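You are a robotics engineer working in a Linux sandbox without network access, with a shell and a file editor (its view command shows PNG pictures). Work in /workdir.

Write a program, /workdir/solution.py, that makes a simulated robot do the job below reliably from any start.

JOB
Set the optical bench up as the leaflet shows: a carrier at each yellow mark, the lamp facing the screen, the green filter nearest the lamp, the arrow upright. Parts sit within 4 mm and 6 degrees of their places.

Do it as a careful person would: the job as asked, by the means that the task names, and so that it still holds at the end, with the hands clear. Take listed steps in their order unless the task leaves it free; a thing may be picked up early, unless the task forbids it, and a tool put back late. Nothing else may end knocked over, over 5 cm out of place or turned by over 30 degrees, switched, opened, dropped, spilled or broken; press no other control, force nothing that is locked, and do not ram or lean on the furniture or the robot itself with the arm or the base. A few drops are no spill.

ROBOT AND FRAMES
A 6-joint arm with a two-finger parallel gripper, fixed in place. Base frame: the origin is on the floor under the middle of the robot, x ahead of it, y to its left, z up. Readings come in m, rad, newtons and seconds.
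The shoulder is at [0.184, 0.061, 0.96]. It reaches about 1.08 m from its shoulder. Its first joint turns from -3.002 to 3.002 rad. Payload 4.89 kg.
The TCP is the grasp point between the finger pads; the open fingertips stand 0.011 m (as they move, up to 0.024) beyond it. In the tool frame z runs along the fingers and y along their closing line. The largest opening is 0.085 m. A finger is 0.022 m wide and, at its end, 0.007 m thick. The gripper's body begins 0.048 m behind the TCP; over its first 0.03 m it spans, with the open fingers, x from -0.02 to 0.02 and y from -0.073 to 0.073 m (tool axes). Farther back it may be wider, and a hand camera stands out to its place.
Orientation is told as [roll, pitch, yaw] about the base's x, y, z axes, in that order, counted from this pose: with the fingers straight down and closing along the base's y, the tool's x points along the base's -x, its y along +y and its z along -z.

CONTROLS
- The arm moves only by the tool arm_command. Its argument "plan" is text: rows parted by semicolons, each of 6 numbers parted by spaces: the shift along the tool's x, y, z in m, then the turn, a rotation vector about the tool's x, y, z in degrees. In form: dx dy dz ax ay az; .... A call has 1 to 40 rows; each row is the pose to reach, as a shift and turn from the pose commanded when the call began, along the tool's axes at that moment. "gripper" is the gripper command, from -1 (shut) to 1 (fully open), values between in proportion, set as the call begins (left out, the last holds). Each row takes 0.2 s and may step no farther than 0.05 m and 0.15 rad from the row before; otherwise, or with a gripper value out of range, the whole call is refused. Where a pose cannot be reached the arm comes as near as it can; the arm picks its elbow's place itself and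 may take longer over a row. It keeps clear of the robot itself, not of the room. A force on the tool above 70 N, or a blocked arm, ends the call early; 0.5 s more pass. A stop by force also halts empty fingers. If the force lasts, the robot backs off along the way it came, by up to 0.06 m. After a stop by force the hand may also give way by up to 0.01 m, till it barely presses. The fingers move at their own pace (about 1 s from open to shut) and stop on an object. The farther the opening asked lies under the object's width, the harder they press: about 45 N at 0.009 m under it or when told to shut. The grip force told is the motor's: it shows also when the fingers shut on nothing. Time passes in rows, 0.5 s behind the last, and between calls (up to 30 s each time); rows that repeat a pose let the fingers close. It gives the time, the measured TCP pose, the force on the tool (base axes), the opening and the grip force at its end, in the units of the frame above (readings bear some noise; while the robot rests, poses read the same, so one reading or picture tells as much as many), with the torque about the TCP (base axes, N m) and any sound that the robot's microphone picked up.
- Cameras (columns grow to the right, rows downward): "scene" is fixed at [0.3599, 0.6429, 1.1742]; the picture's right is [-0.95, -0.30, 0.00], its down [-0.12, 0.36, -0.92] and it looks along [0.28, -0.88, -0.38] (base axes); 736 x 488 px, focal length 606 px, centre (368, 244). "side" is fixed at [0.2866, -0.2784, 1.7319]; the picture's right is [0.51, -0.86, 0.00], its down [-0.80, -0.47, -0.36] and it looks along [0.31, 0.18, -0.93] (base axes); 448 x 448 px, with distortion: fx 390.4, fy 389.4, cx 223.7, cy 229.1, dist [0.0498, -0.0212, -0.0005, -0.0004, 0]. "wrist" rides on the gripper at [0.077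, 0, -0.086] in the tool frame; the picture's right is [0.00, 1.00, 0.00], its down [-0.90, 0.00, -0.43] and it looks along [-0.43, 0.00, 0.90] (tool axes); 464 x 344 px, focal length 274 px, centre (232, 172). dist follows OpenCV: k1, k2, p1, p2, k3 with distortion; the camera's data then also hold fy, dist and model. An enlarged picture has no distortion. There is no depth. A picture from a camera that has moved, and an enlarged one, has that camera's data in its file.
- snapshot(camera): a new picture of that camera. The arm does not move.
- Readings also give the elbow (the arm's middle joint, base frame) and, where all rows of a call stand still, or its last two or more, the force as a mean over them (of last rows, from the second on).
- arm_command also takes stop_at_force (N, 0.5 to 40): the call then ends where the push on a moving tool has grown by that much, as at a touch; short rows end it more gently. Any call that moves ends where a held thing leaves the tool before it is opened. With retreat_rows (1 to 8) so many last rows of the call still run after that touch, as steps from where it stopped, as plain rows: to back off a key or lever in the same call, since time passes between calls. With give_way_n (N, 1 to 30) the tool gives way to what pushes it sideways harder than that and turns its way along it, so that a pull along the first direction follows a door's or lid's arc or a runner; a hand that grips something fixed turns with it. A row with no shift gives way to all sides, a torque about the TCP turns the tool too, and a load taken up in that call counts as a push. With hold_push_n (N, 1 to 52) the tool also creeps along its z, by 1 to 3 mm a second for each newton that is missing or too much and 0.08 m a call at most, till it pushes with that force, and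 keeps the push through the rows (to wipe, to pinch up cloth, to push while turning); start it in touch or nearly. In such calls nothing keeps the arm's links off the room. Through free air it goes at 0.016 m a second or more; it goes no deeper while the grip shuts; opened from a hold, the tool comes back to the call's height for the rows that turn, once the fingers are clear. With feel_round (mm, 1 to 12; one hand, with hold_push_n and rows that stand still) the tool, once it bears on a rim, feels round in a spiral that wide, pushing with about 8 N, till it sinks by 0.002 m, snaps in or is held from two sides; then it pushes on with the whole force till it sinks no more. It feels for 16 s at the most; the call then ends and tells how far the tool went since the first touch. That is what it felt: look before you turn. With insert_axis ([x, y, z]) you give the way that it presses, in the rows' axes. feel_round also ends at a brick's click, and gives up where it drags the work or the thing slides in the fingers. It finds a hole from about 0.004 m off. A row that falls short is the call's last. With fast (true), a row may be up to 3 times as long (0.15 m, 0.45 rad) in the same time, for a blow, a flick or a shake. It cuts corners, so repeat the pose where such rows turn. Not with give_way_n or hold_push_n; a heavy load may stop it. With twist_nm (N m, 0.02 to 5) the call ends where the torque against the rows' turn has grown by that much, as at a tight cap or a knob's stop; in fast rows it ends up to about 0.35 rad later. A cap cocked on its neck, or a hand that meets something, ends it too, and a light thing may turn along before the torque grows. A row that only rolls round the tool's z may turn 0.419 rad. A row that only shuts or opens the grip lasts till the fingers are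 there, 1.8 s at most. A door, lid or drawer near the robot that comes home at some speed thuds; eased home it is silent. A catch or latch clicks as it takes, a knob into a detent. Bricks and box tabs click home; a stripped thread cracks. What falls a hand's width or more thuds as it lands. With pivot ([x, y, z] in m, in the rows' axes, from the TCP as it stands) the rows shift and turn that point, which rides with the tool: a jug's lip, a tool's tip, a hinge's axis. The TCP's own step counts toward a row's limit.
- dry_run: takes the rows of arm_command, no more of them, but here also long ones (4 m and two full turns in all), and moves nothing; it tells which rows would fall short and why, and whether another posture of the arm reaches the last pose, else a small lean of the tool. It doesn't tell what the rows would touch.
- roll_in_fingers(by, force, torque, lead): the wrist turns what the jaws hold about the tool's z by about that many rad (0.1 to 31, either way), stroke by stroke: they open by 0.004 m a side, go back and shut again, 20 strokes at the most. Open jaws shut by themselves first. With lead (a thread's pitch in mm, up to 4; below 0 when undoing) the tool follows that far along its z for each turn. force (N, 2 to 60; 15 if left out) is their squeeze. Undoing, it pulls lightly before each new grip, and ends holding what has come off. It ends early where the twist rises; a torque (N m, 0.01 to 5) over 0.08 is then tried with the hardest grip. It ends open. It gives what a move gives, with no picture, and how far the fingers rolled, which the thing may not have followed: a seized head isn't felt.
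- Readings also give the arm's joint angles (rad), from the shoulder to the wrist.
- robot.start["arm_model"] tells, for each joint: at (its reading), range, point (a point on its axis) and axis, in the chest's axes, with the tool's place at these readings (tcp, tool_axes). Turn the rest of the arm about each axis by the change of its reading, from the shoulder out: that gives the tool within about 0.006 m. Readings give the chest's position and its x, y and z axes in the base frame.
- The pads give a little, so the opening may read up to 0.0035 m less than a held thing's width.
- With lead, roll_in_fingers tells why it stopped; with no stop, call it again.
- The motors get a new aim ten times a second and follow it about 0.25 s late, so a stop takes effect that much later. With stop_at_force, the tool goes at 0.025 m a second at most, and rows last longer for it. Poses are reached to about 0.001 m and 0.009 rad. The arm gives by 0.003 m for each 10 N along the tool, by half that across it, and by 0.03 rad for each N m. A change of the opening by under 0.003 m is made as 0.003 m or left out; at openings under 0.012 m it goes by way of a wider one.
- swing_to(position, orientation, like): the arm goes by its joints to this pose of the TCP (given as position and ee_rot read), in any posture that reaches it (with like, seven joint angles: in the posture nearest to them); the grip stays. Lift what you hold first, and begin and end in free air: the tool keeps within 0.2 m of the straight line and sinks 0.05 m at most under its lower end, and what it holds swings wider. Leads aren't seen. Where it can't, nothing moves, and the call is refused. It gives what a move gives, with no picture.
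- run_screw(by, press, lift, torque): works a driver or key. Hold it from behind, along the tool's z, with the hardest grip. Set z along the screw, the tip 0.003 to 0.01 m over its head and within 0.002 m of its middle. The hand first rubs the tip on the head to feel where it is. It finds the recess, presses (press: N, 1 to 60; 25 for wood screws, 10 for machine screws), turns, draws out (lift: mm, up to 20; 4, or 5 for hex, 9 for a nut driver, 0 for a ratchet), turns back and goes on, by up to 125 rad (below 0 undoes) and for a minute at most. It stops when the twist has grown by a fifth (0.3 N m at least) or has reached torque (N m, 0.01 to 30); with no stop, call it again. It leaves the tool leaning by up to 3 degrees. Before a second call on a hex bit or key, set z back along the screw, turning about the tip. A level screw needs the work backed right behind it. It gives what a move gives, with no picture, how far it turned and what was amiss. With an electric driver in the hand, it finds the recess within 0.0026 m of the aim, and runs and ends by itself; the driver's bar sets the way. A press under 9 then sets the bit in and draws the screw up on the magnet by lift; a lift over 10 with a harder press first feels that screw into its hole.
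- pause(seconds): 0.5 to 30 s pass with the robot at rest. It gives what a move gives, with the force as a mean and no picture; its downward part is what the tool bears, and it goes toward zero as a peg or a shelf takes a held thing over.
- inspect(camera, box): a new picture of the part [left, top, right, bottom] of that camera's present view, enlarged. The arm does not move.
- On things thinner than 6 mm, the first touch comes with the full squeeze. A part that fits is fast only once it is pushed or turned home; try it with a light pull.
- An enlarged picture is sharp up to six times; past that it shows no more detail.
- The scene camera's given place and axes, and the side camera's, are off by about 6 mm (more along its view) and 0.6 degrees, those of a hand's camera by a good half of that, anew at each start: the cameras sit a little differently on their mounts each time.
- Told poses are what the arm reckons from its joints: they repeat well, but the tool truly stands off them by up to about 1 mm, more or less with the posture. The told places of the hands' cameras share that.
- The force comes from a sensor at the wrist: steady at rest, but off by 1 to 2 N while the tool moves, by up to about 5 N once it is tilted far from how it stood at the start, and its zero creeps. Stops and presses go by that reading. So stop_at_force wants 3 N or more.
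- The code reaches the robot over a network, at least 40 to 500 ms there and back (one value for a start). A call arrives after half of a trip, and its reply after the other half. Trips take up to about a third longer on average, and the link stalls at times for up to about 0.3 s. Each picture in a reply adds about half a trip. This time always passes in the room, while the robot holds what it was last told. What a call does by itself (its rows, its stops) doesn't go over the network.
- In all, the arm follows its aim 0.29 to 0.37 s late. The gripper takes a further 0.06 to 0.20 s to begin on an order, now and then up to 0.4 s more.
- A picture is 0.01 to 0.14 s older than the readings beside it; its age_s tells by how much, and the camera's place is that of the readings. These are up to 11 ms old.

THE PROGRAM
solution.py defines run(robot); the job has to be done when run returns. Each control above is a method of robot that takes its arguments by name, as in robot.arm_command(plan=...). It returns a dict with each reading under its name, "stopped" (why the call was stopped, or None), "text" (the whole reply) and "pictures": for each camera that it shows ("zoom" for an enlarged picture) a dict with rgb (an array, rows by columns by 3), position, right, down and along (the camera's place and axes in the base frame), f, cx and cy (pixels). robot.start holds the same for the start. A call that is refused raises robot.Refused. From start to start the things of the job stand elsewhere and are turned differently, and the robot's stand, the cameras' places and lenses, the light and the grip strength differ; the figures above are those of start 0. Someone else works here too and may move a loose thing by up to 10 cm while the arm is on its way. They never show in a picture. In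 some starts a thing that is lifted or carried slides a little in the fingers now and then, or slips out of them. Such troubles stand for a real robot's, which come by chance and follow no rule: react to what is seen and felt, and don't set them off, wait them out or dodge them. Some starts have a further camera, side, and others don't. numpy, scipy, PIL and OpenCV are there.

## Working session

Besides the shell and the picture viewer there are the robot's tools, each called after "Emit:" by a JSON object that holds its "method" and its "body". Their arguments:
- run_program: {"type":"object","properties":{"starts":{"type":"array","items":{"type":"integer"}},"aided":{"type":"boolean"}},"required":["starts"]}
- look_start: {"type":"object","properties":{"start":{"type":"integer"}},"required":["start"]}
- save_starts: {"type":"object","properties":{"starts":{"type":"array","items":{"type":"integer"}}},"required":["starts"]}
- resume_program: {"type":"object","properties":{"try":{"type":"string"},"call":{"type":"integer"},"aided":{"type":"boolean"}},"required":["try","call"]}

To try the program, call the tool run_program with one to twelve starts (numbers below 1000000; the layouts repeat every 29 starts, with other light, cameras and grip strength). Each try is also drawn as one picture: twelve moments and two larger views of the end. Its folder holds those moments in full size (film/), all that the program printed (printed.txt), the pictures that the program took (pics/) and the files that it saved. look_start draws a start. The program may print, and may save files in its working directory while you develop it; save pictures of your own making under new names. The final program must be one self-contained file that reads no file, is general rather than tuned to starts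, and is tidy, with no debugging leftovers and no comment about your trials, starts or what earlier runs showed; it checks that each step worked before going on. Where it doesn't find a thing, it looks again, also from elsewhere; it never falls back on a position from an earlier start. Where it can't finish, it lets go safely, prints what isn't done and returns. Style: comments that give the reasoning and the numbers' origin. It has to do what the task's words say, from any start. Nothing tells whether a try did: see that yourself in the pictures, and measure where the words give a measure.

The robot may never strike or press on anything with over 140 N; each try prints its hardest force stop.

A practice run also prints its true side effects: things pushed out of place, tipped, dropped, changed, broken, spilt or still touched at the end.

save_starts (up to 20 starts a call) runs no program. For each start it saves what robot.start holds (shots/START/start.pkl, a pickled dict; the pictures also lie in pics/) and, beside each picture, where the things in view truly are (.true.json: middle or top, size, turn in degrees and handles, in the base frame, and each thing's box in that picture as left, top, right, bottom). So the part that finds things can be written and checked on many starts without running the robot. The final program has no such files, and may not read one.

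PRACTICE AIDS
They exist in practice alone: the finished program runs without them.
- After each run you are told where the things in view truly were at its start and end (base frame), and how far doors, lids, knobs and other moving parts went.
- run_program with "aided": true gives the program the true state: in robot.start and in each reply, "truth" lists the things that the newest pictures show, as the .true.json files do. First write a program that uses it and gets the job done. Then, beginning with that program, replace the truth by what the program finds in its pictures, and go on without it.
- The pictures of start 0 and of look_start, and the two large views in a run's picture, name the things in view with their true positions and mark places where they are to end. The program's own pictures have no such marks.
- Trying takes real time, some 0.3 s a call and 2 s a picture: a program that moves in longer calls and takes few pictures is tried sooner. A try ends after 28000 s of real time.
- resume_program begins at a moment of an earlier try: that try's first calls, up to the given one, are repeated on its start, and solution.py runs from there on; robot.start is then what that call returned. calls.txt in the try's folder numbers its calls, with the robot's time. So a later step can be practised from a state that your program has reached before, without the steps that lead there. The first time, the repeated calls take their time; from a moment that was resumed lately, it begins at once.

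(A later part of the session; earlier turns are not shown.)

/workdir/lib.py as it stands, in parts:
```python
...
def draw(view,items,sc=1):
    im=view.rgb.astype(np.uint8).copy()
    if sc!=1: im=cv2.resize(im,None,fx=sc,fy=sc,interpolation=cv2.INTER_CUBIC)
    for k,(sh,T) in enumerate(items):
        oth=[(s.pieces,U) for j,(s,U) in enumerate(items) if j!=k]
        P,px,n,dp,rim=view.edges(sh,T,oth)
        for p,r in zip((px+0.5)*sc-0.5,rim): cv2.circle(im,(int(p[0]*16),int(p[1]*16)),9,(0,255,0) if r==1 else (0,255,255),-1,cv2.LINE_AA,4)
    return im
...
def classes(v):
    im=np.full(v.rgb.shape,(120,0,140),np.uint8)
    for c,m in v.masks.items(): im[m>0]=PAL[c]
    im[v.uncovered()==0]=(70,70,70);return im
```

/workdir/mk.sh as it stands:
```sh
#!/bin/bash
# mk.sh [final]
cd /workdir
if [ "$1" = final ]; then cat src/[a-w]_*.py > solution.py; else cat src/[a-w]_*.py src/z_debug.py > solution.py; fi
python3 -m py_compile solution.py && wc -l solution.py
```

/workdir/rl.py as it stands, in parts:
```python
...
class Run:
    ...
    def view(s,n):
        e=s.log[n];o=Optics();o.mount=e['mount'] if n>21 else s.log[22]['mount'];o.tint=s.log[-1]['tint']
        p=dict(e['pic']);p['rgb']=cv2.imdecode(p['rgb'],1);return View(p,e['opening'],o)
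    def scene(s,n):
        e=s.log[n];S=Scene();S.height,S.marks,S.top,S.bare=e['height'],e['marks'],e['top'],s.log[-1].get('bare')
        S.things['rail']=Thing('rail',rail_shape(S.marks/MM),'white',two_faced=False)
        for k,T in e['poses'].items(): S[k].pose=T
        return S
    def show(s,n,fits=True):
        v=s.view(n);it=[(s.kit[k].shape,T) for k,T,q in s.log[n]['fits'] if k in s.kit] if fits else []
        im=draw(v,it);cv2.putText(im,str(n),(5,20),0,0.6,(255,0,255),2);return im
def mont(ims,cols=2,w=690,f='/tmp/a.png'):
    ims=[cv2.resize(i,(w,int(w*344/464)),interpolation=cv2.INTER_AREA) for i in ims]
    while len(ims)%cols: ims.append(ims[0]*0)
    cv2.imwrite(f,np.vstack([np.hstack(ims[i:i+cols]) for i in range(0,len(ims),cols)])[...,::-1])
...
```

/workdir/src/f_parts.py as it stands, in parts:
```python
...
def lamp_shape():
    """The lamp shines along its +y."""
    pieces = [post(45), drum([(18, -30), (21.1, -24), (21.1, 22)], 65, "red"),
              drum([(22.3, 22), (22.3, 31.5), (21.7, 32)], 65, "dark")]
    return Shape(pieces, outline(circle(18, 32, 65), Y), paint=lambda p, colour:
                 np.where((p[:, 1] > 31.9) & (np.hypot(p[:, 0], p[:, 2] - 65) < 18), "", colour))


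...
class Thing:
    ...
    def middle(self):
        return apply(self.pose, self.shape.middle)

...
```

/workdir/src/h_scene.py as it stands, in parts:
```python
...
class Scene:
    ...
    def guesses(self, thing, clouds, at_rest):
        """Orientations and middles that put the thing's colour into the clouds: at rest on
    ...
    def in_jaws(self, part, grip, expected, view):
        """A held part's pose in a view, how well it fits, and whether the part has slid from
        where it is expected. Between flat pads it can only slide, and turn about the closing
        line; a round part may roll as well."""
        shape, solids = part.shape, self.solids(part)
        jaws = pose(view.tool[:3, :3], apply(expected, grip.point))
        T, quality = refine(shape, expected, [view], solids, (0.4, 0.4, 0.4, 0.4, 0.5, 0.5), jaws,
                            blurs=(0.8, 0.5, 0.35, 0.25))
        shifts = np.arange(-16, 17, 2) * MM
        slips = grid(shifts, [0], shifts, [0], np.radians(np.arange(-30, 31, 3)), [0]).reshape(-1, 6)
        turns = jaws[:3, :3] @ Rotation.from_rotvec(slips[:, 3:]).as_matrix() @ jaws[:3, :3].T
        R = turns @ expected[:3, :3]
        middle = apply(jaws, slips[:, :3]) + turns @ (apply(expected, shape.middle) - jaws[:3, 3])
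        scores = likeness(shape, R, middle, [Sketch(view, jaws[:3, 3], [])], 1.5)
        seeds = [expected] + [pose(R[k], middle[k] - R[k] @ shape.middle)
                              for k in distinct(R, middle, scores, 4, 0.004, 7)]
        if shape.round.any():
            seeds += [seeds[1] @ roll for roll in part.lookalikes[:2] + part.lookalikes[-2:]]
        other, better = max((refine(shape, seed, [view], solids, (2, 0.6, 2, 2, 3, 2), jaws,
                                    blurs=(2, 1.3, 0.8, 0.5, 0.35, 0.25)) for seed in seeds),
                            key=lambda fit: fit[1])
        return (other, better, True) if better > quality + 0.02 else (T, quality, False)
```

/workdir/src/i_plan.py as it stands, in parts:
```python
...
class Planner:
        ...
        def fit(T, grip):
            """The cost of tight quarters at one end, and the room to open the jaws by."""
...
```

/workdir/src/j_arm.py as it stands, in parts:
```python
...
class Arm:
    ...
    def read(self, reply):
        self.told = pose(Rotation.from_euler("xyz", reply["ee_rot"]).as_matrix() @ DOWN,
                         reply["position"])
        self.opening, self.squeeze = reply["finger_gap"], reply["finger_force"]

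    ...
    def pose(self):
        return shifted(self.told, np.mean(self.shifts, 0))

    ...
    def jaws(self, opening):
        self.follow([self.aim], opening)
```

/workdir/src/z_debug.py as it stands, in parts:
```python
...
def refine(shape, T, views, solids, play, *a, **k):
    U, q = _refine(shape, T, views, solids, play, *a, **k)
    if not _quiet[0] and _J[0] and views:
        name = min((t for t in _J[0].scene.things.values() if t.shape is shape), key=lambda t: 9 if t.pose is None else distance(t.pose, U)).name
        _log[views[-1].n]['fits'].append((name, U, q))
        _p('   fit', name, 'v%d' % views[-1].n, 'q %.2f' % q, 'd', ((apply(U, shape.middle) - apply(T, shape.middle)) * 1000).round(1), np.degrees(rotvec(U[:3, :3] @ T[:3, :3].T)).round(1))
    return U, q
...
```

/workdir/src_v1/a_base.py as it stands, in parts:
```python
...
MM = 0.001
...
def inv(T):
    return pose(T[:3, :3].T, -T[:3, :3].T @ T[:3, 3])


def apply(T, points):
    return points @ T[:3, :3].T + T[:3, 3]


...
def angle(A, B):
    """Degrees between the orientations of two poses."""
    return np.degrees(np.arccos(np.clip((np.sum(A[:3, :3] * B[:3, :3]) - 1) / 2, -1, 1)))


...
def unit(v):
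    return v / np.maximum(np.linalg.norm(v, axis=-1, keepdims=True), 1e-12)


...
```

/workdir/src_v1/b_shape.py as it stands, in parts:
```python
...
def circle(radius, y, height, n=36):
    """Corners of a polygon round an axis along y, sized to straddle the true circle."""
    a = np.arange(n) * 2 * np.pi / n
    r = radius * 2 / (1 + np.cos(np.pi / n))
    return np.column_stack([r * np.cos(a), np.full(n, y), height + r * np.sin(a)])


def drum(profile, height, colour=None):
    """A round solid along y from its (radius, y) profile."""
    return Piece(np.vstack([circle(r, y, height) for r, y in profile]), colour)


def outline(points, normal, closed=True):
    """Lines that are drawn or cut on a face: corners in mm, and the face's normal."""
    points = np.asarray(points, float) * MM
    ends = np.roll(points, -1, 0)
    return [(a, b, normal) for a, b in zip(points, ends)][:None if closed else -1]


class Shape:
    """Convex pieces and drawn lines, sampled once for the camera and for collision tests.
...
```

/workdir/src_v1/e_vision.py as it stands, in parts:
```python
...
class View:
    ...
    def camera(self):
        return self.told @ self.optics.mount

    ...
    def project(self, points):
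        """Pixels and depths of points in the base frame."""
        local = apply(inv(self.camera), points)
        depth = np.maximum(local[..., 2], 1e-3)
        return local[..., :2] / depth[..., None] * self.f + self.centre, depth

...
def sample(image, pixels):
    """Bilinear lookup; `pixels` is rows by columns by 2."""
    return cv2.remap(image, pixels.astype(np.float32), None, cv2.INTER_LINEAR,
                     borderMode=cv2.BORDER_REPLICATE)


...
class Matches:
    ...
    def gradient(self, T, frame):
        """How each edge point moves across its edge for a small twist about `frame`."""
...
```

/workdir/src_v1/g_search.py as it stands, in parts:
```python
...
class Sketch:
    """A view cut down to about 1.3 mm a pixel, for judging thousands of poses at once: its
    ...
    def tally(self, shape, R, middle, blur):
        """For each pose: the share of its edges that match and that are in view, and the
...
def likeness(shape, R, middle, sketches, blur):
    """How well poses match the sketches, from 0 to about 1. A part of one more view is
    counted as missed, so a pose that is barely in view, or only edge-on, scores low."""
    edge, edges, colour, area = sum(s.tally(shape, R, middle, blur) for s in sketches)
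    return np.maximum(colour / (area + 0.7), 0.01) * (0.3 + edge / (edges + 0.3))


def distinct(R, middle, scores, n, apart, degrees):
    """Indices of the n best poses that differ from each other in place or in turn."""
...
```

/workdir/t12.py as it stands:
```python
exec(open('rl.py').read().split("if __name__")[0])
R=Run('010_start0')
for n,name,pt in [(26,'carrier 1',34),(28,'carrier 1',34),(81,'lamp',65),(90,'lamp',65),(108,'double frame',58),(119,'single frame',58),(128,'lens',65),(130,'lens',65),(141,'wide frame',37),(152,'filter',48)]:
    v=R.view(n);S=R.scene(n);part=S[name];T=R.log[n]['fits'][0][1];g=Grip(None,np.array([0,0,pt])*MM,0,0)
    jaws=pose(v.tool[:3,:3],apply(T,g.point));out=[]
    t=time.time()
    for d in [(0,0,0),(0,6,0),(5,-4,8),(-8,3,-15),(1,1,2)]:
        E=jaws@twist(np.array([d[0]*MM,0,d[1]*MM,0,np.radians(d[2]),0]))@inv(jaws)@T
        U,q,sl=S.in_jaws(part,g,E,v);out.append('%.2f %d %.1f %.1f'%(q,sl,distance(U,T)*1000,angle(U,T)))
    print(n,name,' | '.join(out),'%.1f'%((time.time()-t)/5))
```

View /tmp/a.png

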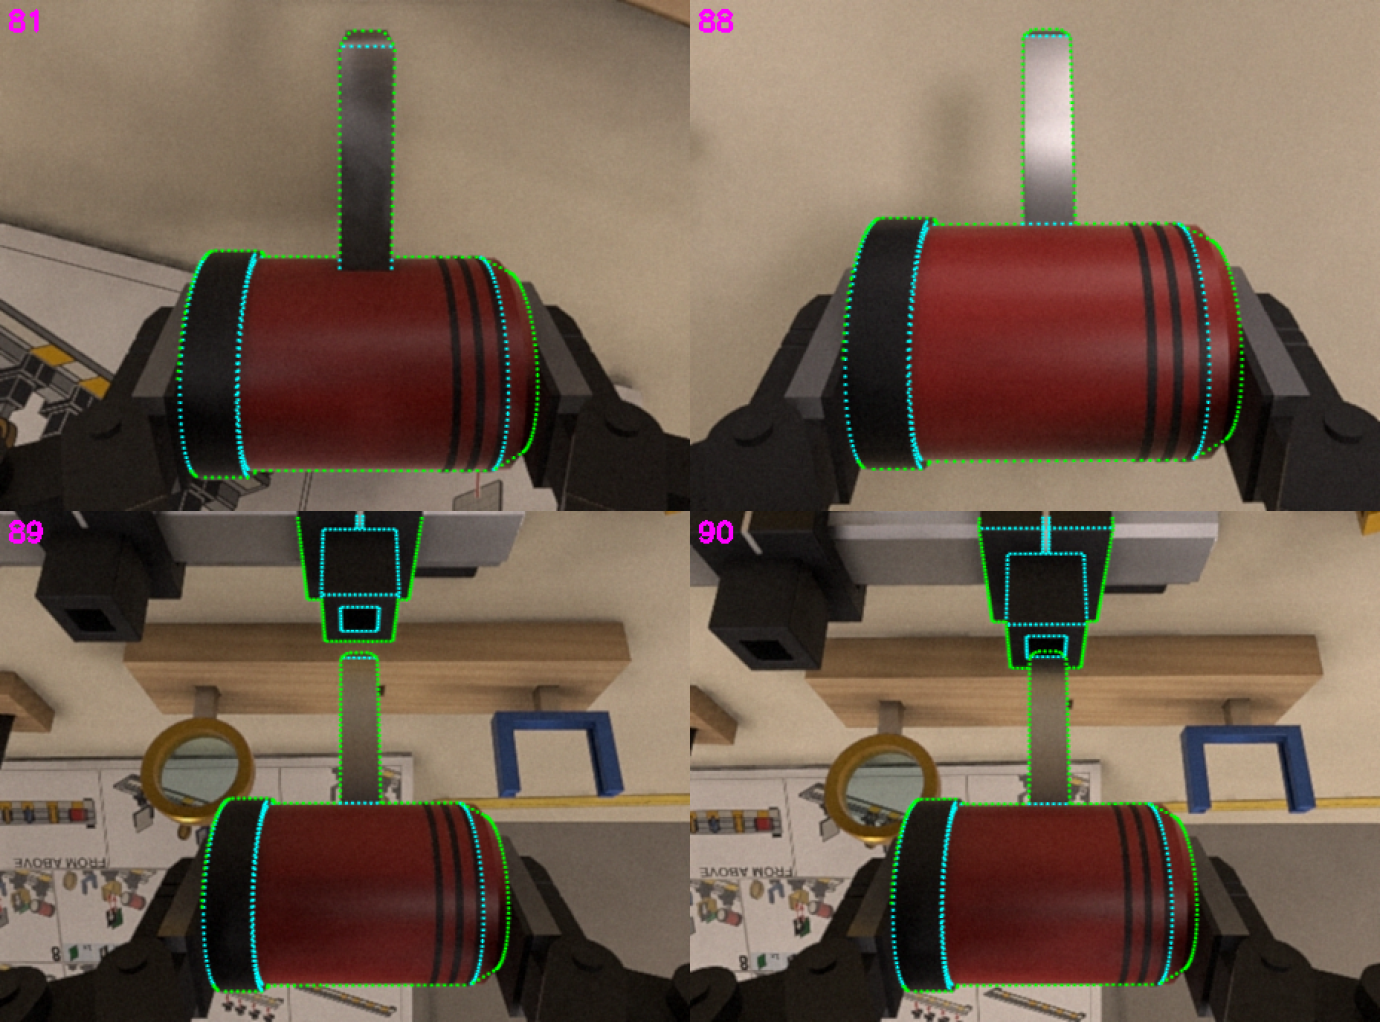

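```bash
cd /workdir && cat > t13.py <<'EOF'
exec(open('rl.py').read().split("if __name__")[0])
R=Run('010_start0')
# rib positions
for n in (81,88,89):
    v=R.view(n);T=R.log[n]['fits'][0][1];eye=apply(inv(T),v.camera[:3,3]);d=unit((eye-[0,0,.065])*[1,0,1])
    ys=np.arange(-30,-8,.05);P=np.array([0,0,.065])+d*.0211+np.outer(ys*MM,Y)
    px=v.project(apply(T,P))[0];r=sample(v.smooth,px[None])[0,:,0]
    g=np.gradient(ndimage.gaussian_filter1d(r,3));k=[i for i in range(1,len(g)-1) if abs(g[i])>.4*abs(g).max() and abs(g[i])>=abs(g[i-1]) and abs(g[i])>abs(g[i+1])]
    print(n,ys[k].round(2))
n=128;v=R.view(n);S=R.scene(n);part=S['lens'];T=R.log[n]['fits'][0][1];shape=part.shape
sk=Sketch(v,apply(T,shape.middle),[])
print(sk.tally(shape,T[None,:3,:3],apply(T,shape.middle)[None],1.5).T,likeness(shape,T[None,:3,:3],apply(T,shape.middle)[None],[sk],1.5))
mont([R.show(n),classes(v)])
EOF
python3 t13.py
```

```text
81 [-28.85 -24.05 -22.45 -20.   -18.5  -15.95 -14.55]
88 [-29.1  -27.   -24.05 -22.5  -20.   -18.45 -16.   -14.5 ]
89 [-29.15 -24.05 -22.5  -20.   -18.55 -16.05 -14.55]
[[0.7159 0.8125 0.4088 0.9743]] [0.2304]
```

View /tmp/a.png

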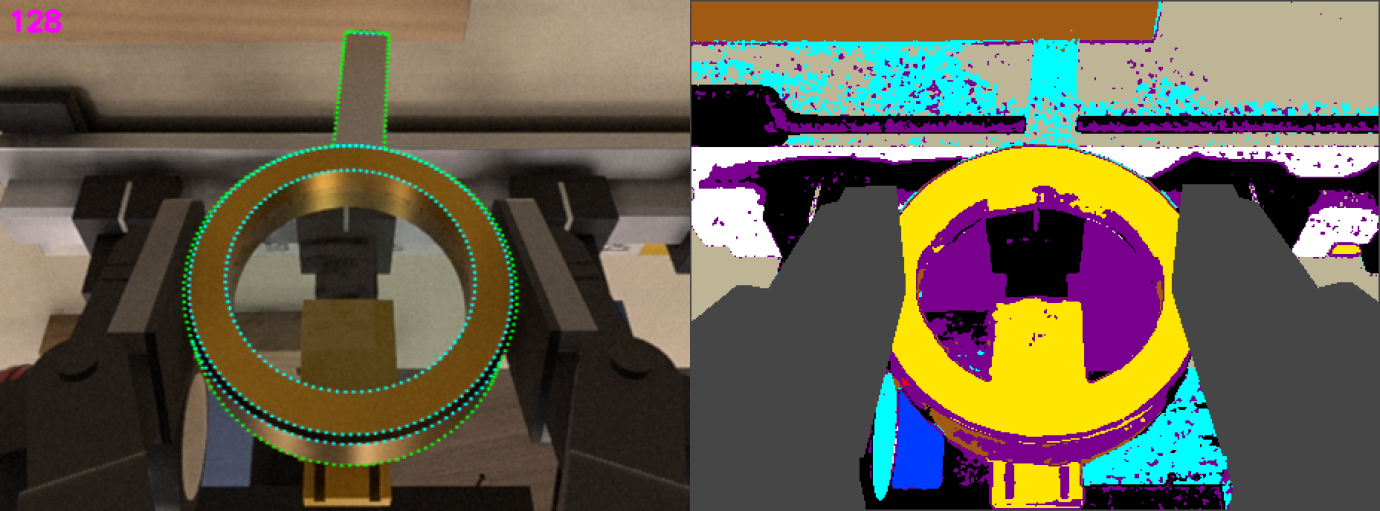

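```bash
cd /workdir && cat > ed.py <<'EOF'
def sub(f,a,b,n=1):
    s=open('/workdir/src/'+f).read()
    assert s.count(a)>=1,(f,a)
    open('/workdir/src/'+f,'w').write(s.replace(a,b) if n==0 else s.replace(a,b,n))
def between(f,a,b,new):
    s=open('/workdir/src/'+f).read();i=s.index(a);j=s.index(b,i) if b else len(s)
    open('/workdir/src/'+f,'w').write(s[:i]+new+s[j:])
EOF
python3 - <<'EOF'
from ed import *
sub('f_parts.py','''    return Shape(pieces, outline(circle(18, 32, 65), Y), paint=lambda p, colour:''','''    rib = [(a, b, unit(((a + b) / 2 - 0.065 * Z) * [1, 0, 1]))
           for a, b, _ in outline(circle(21.1, -14.5, 65), None)]
    return Shape(pieces, outline(circle(18, 32, 65), Y) + rib, paint=lambda p, colour:''')
between('h_scene.py','        scores = likeness(shape, R, middle, [Sketch(view, jaws',None,'''        edge, edges, _, _ = Sketch(view, jaws[:3, 3], []).tally(shape, R, middle, 1.5)
        seeds = [expected] + [pose(R[k], middle[k] - R[k] @ shape.middle)
                              for k in distinct(R, middle, edge / (edges + 0.2), 5, 0.004, 7)]
        if shape.round.any():
            seeds += [seeds[1] @ roll for roll in part.lookalikes[:2] + part.lookalikes[-2:]]

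        def merit(fit):
            """The farther a slide, the more evidence it takes."""
            moved = np.linalg.norm(apply(fit[0], grip.point) - jaws[:3, 3])
            return fit[1] - 0.015 - 2 * moved - 0.001 * angle(fit[0], expected)

        other = max((refine(shape, seed, [view], solids, (2, 0.6, 2, 2, 3, 2), jaws,
                            blurs=(2, 1.3, 0.8, 0.5, 0.35, 0.25)) for seed in seeds), key=merit)
        return (*other, True) if merit(other) > quality else (T, quality, False)
''')
EOF
python3 t12.py; ./mk.sh
```

```text
26 carrier 1 0.87 0 0.0 0.0 | 0.87 1 0.4 1.0 | 0.87 1 0.1 0.1 | 0.87 1 0.1 0.2 | 0.87 1 0.1 0.1 0.4
28 carrier 1 0.84 0 0.0 0.0 | 0.85 1 0.2 0.2 | 0.85 1 0.1 0.1 | 0.85 1 0.0 0.1 | 0.85 1 0.0 0.1 0.3
81 lamp 0.80 1 0.8 0.7 | 0.79 1 1.0 1.0 | 0.80 1 1.3 1.2 | 0.79 1 0.9 0.8 | 0.79 0 1.8 1.9 0.7
90 lamp 0.75 1 2.4 2.1 | 0.75 1 1.9 1.6 | 0.75 1 2.4 2.2 | 0.75 1 8.9 7.9 | 0.75 1 8.9 7.8 0.6
108 double frame 0.84 0 0.0 0.0 | 0.84 1 0.0 0.0 | 0.85 1 0.1 0.1 | 0.84 1 0.1 0.0 | 0.83 0 0.3 0.3 0.6
119 single frame 0.84 0 0.0 0.0 | 0.78 1 1.5 1.3 | 0.62 1 11.7 15.9 | 0.84 1 0.0 0.1 | 0.84 1 0.1 0.1 0.4
128 lens 0.81 0 0.0 0.1 | 0.81 1 0.1 0.1 | 0.81 1 0.1 0.1 | 0.81 1 0.1 0.2 | 0.80 0 0.5 0.6 0.7
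130 lens 0.78 0 0.0 0.0 | 0.79 1 0.1 0.3 | 0.79 1 0.1 0.2 | 0.79 1 0.3 0.6 | 0.78 0 0.5 0.6 0.7
141 wide frame 0.79 0 0.0 0.0 | 0.76 1 2.8 1.1 | 0.75 1 1.1 1.1 | 0.61 0 17.7 14.7 | 0.79 1 0.1 0.1 0.4
152 filter 0.71 1 8.2 4.9 | 0.67 1 6.2 0.4 | 0.69 1 9.9 5.9 | 0.71 1 16.9 17.0 | 0.67 1 1.7 0.9 0.2
1946 solution.py
```

```bash
cd /workdir && cat > t14.py <<'EOF'
exec(open('rl.py').read().split("if __name__")[0])
R=Run('010_start0')
ims=[]
for n,m in [(88,88),(86,86),(91,93),(92,93)]:
    v=R.view(n);T=R.log[m]['fits'][0][1]
    im=draw(v,[(lamp_shape(),T)],3);c=(v.project(apply(T,np.array([0,0,.065])))[0]+.5)*3
    w=int(0.085*v.f/v.project(apply(T,np.array([0,0,.065])))[1]*3)
    ims.append(cv2.getRectSubPix(im,(w,int(w*344/464)),tuple(map(float,c))))
mont(ims)
EOF
python3 t14.py
```

```text
(no output)
```

View /tmp/a.png

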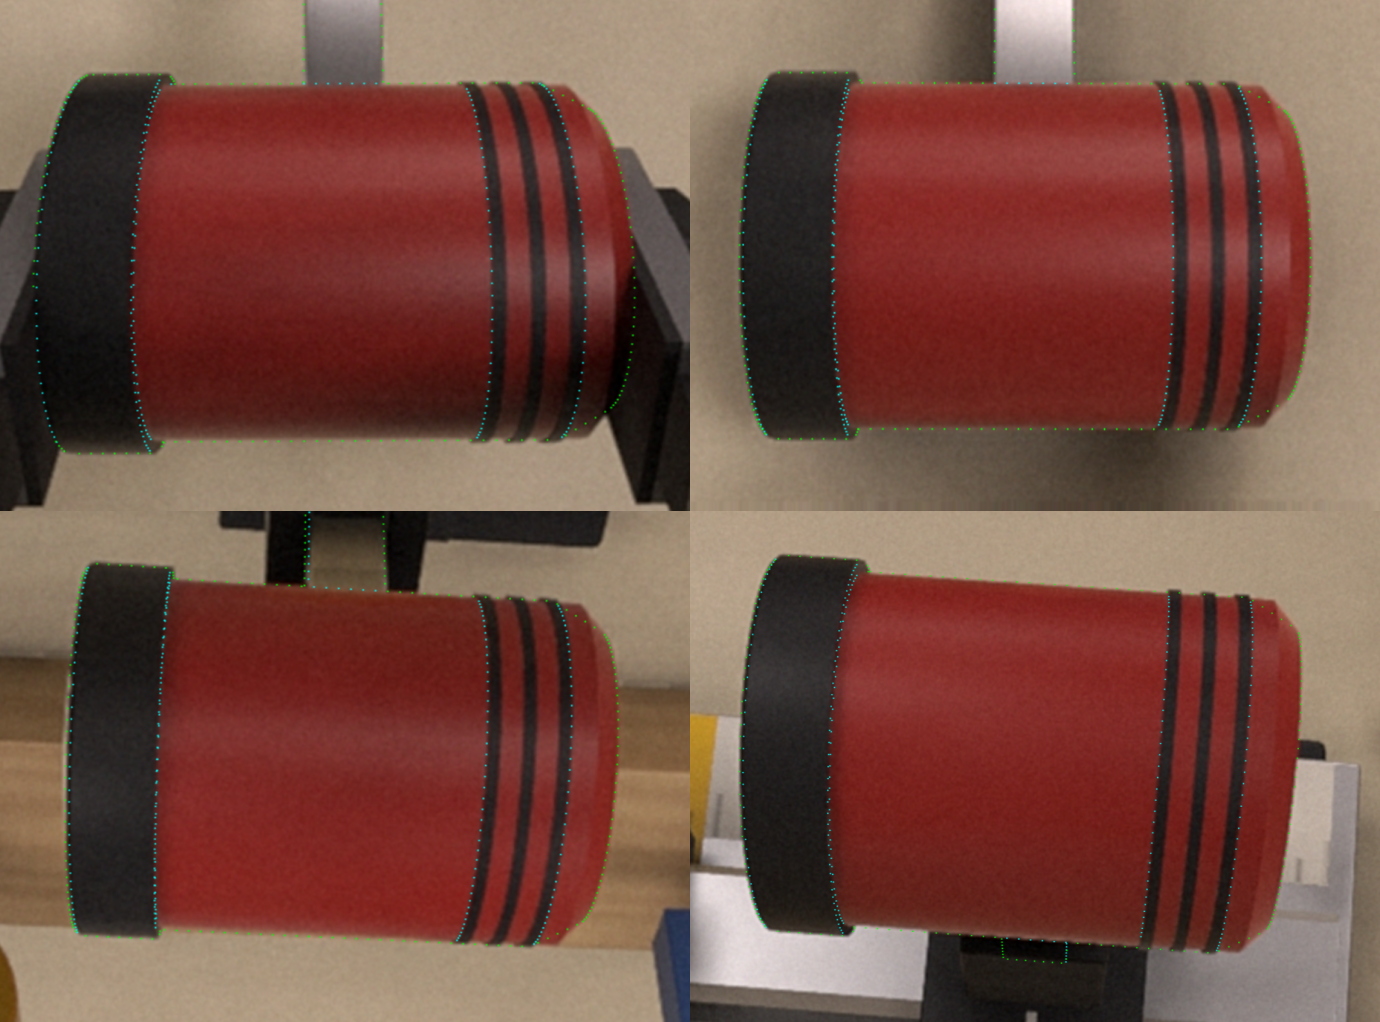

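```bash
cd /workdir && python3 - <<'EOF'
from ed import *
sub('f_parts.py','drum([(18, -30), (21.1, -24), (21.1, 22)], 65, "red")','drum([(18, -30), (21, -27), (21, 22)], 65, "red")')
sub('f_parts.py','''    rib = [(a, b, unit(((a + b) / 2 - 0.065 * Z) * [1, 0, 1]))
           for a, b, _ in outline(circle(21.1, -14.5, 65), None)]''','''    ribs = [(a, b, unit(((a + b) / 2 - 0.065 * Z) * [1, 0, 1]))
            for y in (-14.5, -24) for a, b, _ in outline(circle(21.3, y, 65), None)]''')
sub('f_parts.py','+ rib, paint','+ ribs, paint')
between('h_scene.py','        edge, edges, _, _ = Sketch','        if shape.round.any():','''        sketch = Sketch(view, jaws[:3, 3], [])
        edge, edges, _, _ = sketch.tally(shape, R, middle, 1.5)
        # Shiny parts lose their colour from so near, so edges alone also pick some guesses.
        best = {k for scores in (edge / (edges + 0.2), likeness(shape, R, middle, [sketch], 1.5))
                for k in distinct(R, middle, scores, 4, 0.004, 7)}
        seeds = [expected] + [pose(R[k], middle[k] - R[k] @ shape.middle) for k in best]
''')
sub('h_scene.py','seeds += [seeds[1] @ roll','seeds += [expected @ roll')
EOF
python3 t12.py; ./mk.sh
```

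```text
26 carrier 1 0.87 0 0.0 0.0 | 0.87 1 0.4 1.0 | 0.87 1 0.1 0.1 | 0.87 1 0.2 0.2 | 0.87 1 0.1 0.1 0.5
28 carrier 1 0.84 0 0.0 0.0 | 0.85 1 0.2 0.2 | 0.85 1 0.1 0.1 | 0.85 1 0.2 0.2 | 0.85 1 0.0 0.1 0.4
81 lamp 0.82 0 0.0 0.2 | 0.83 1 1.3 1.3 | 0.83 1 0.9 1.0 | 0.83 1 0.6 0.6 | 0.82 0 1.9 1.9 0.8
90 lamp 0.76 0 0.0 0.0 | 0.77 1 8.9 7.8 | 0.79 1 2.8 2.5 | 0.73 1 11.9 10.5 | 0.75 0 2.2 2.0 0.7
108 double frame 0.84 0 0.0 0.0 | 0.84 1 0.0 0.0 | 0.85 1 0.1 0.1 | 0.84 1 0.1 0.0 | 0.83 0 0.3 0.3 0.8
119 single frame 0.84 0 0.0 0.0 | 0.84 1 0.1 0.1 | 0.84 1 0.1 0.1 | 0.84 1 0.1 0.1 | 0.84 1 0.1 0.1 0.6
128 lens 0.81 0 0.0 0.1 | 0.81 1 0.1 0.1 | 0.81 1 0.1 0.1 | 0.81 1 0.1 0.2 | 0.80 0 0.5 0.6 0.8
130 lens 0.78 0 0.0 0.0 | 0.79 1 0.1 0.3 | 0.79 1 0.1 0.2 | 0.79 1 0.1 0.3 | 0.78 0 0.5 0.6 0.8
141 wide frame 0.79 0 0.0 0.0 | 0.76 1 2.8 1.1 | 0.75 1 2.8 2.3 | 0.61 0 17.7 14.7 | 0.79 1 0.1 0.1 0.5
152 filter 0.66 0 0.0 0.0 | 0.67 1 6.2 0.4 | 0.69 1 9.9 5.9 | 0.71 1 16.9 17.0 | 0.67 1 1.7 0.9 0.3
1949 solution.py
```

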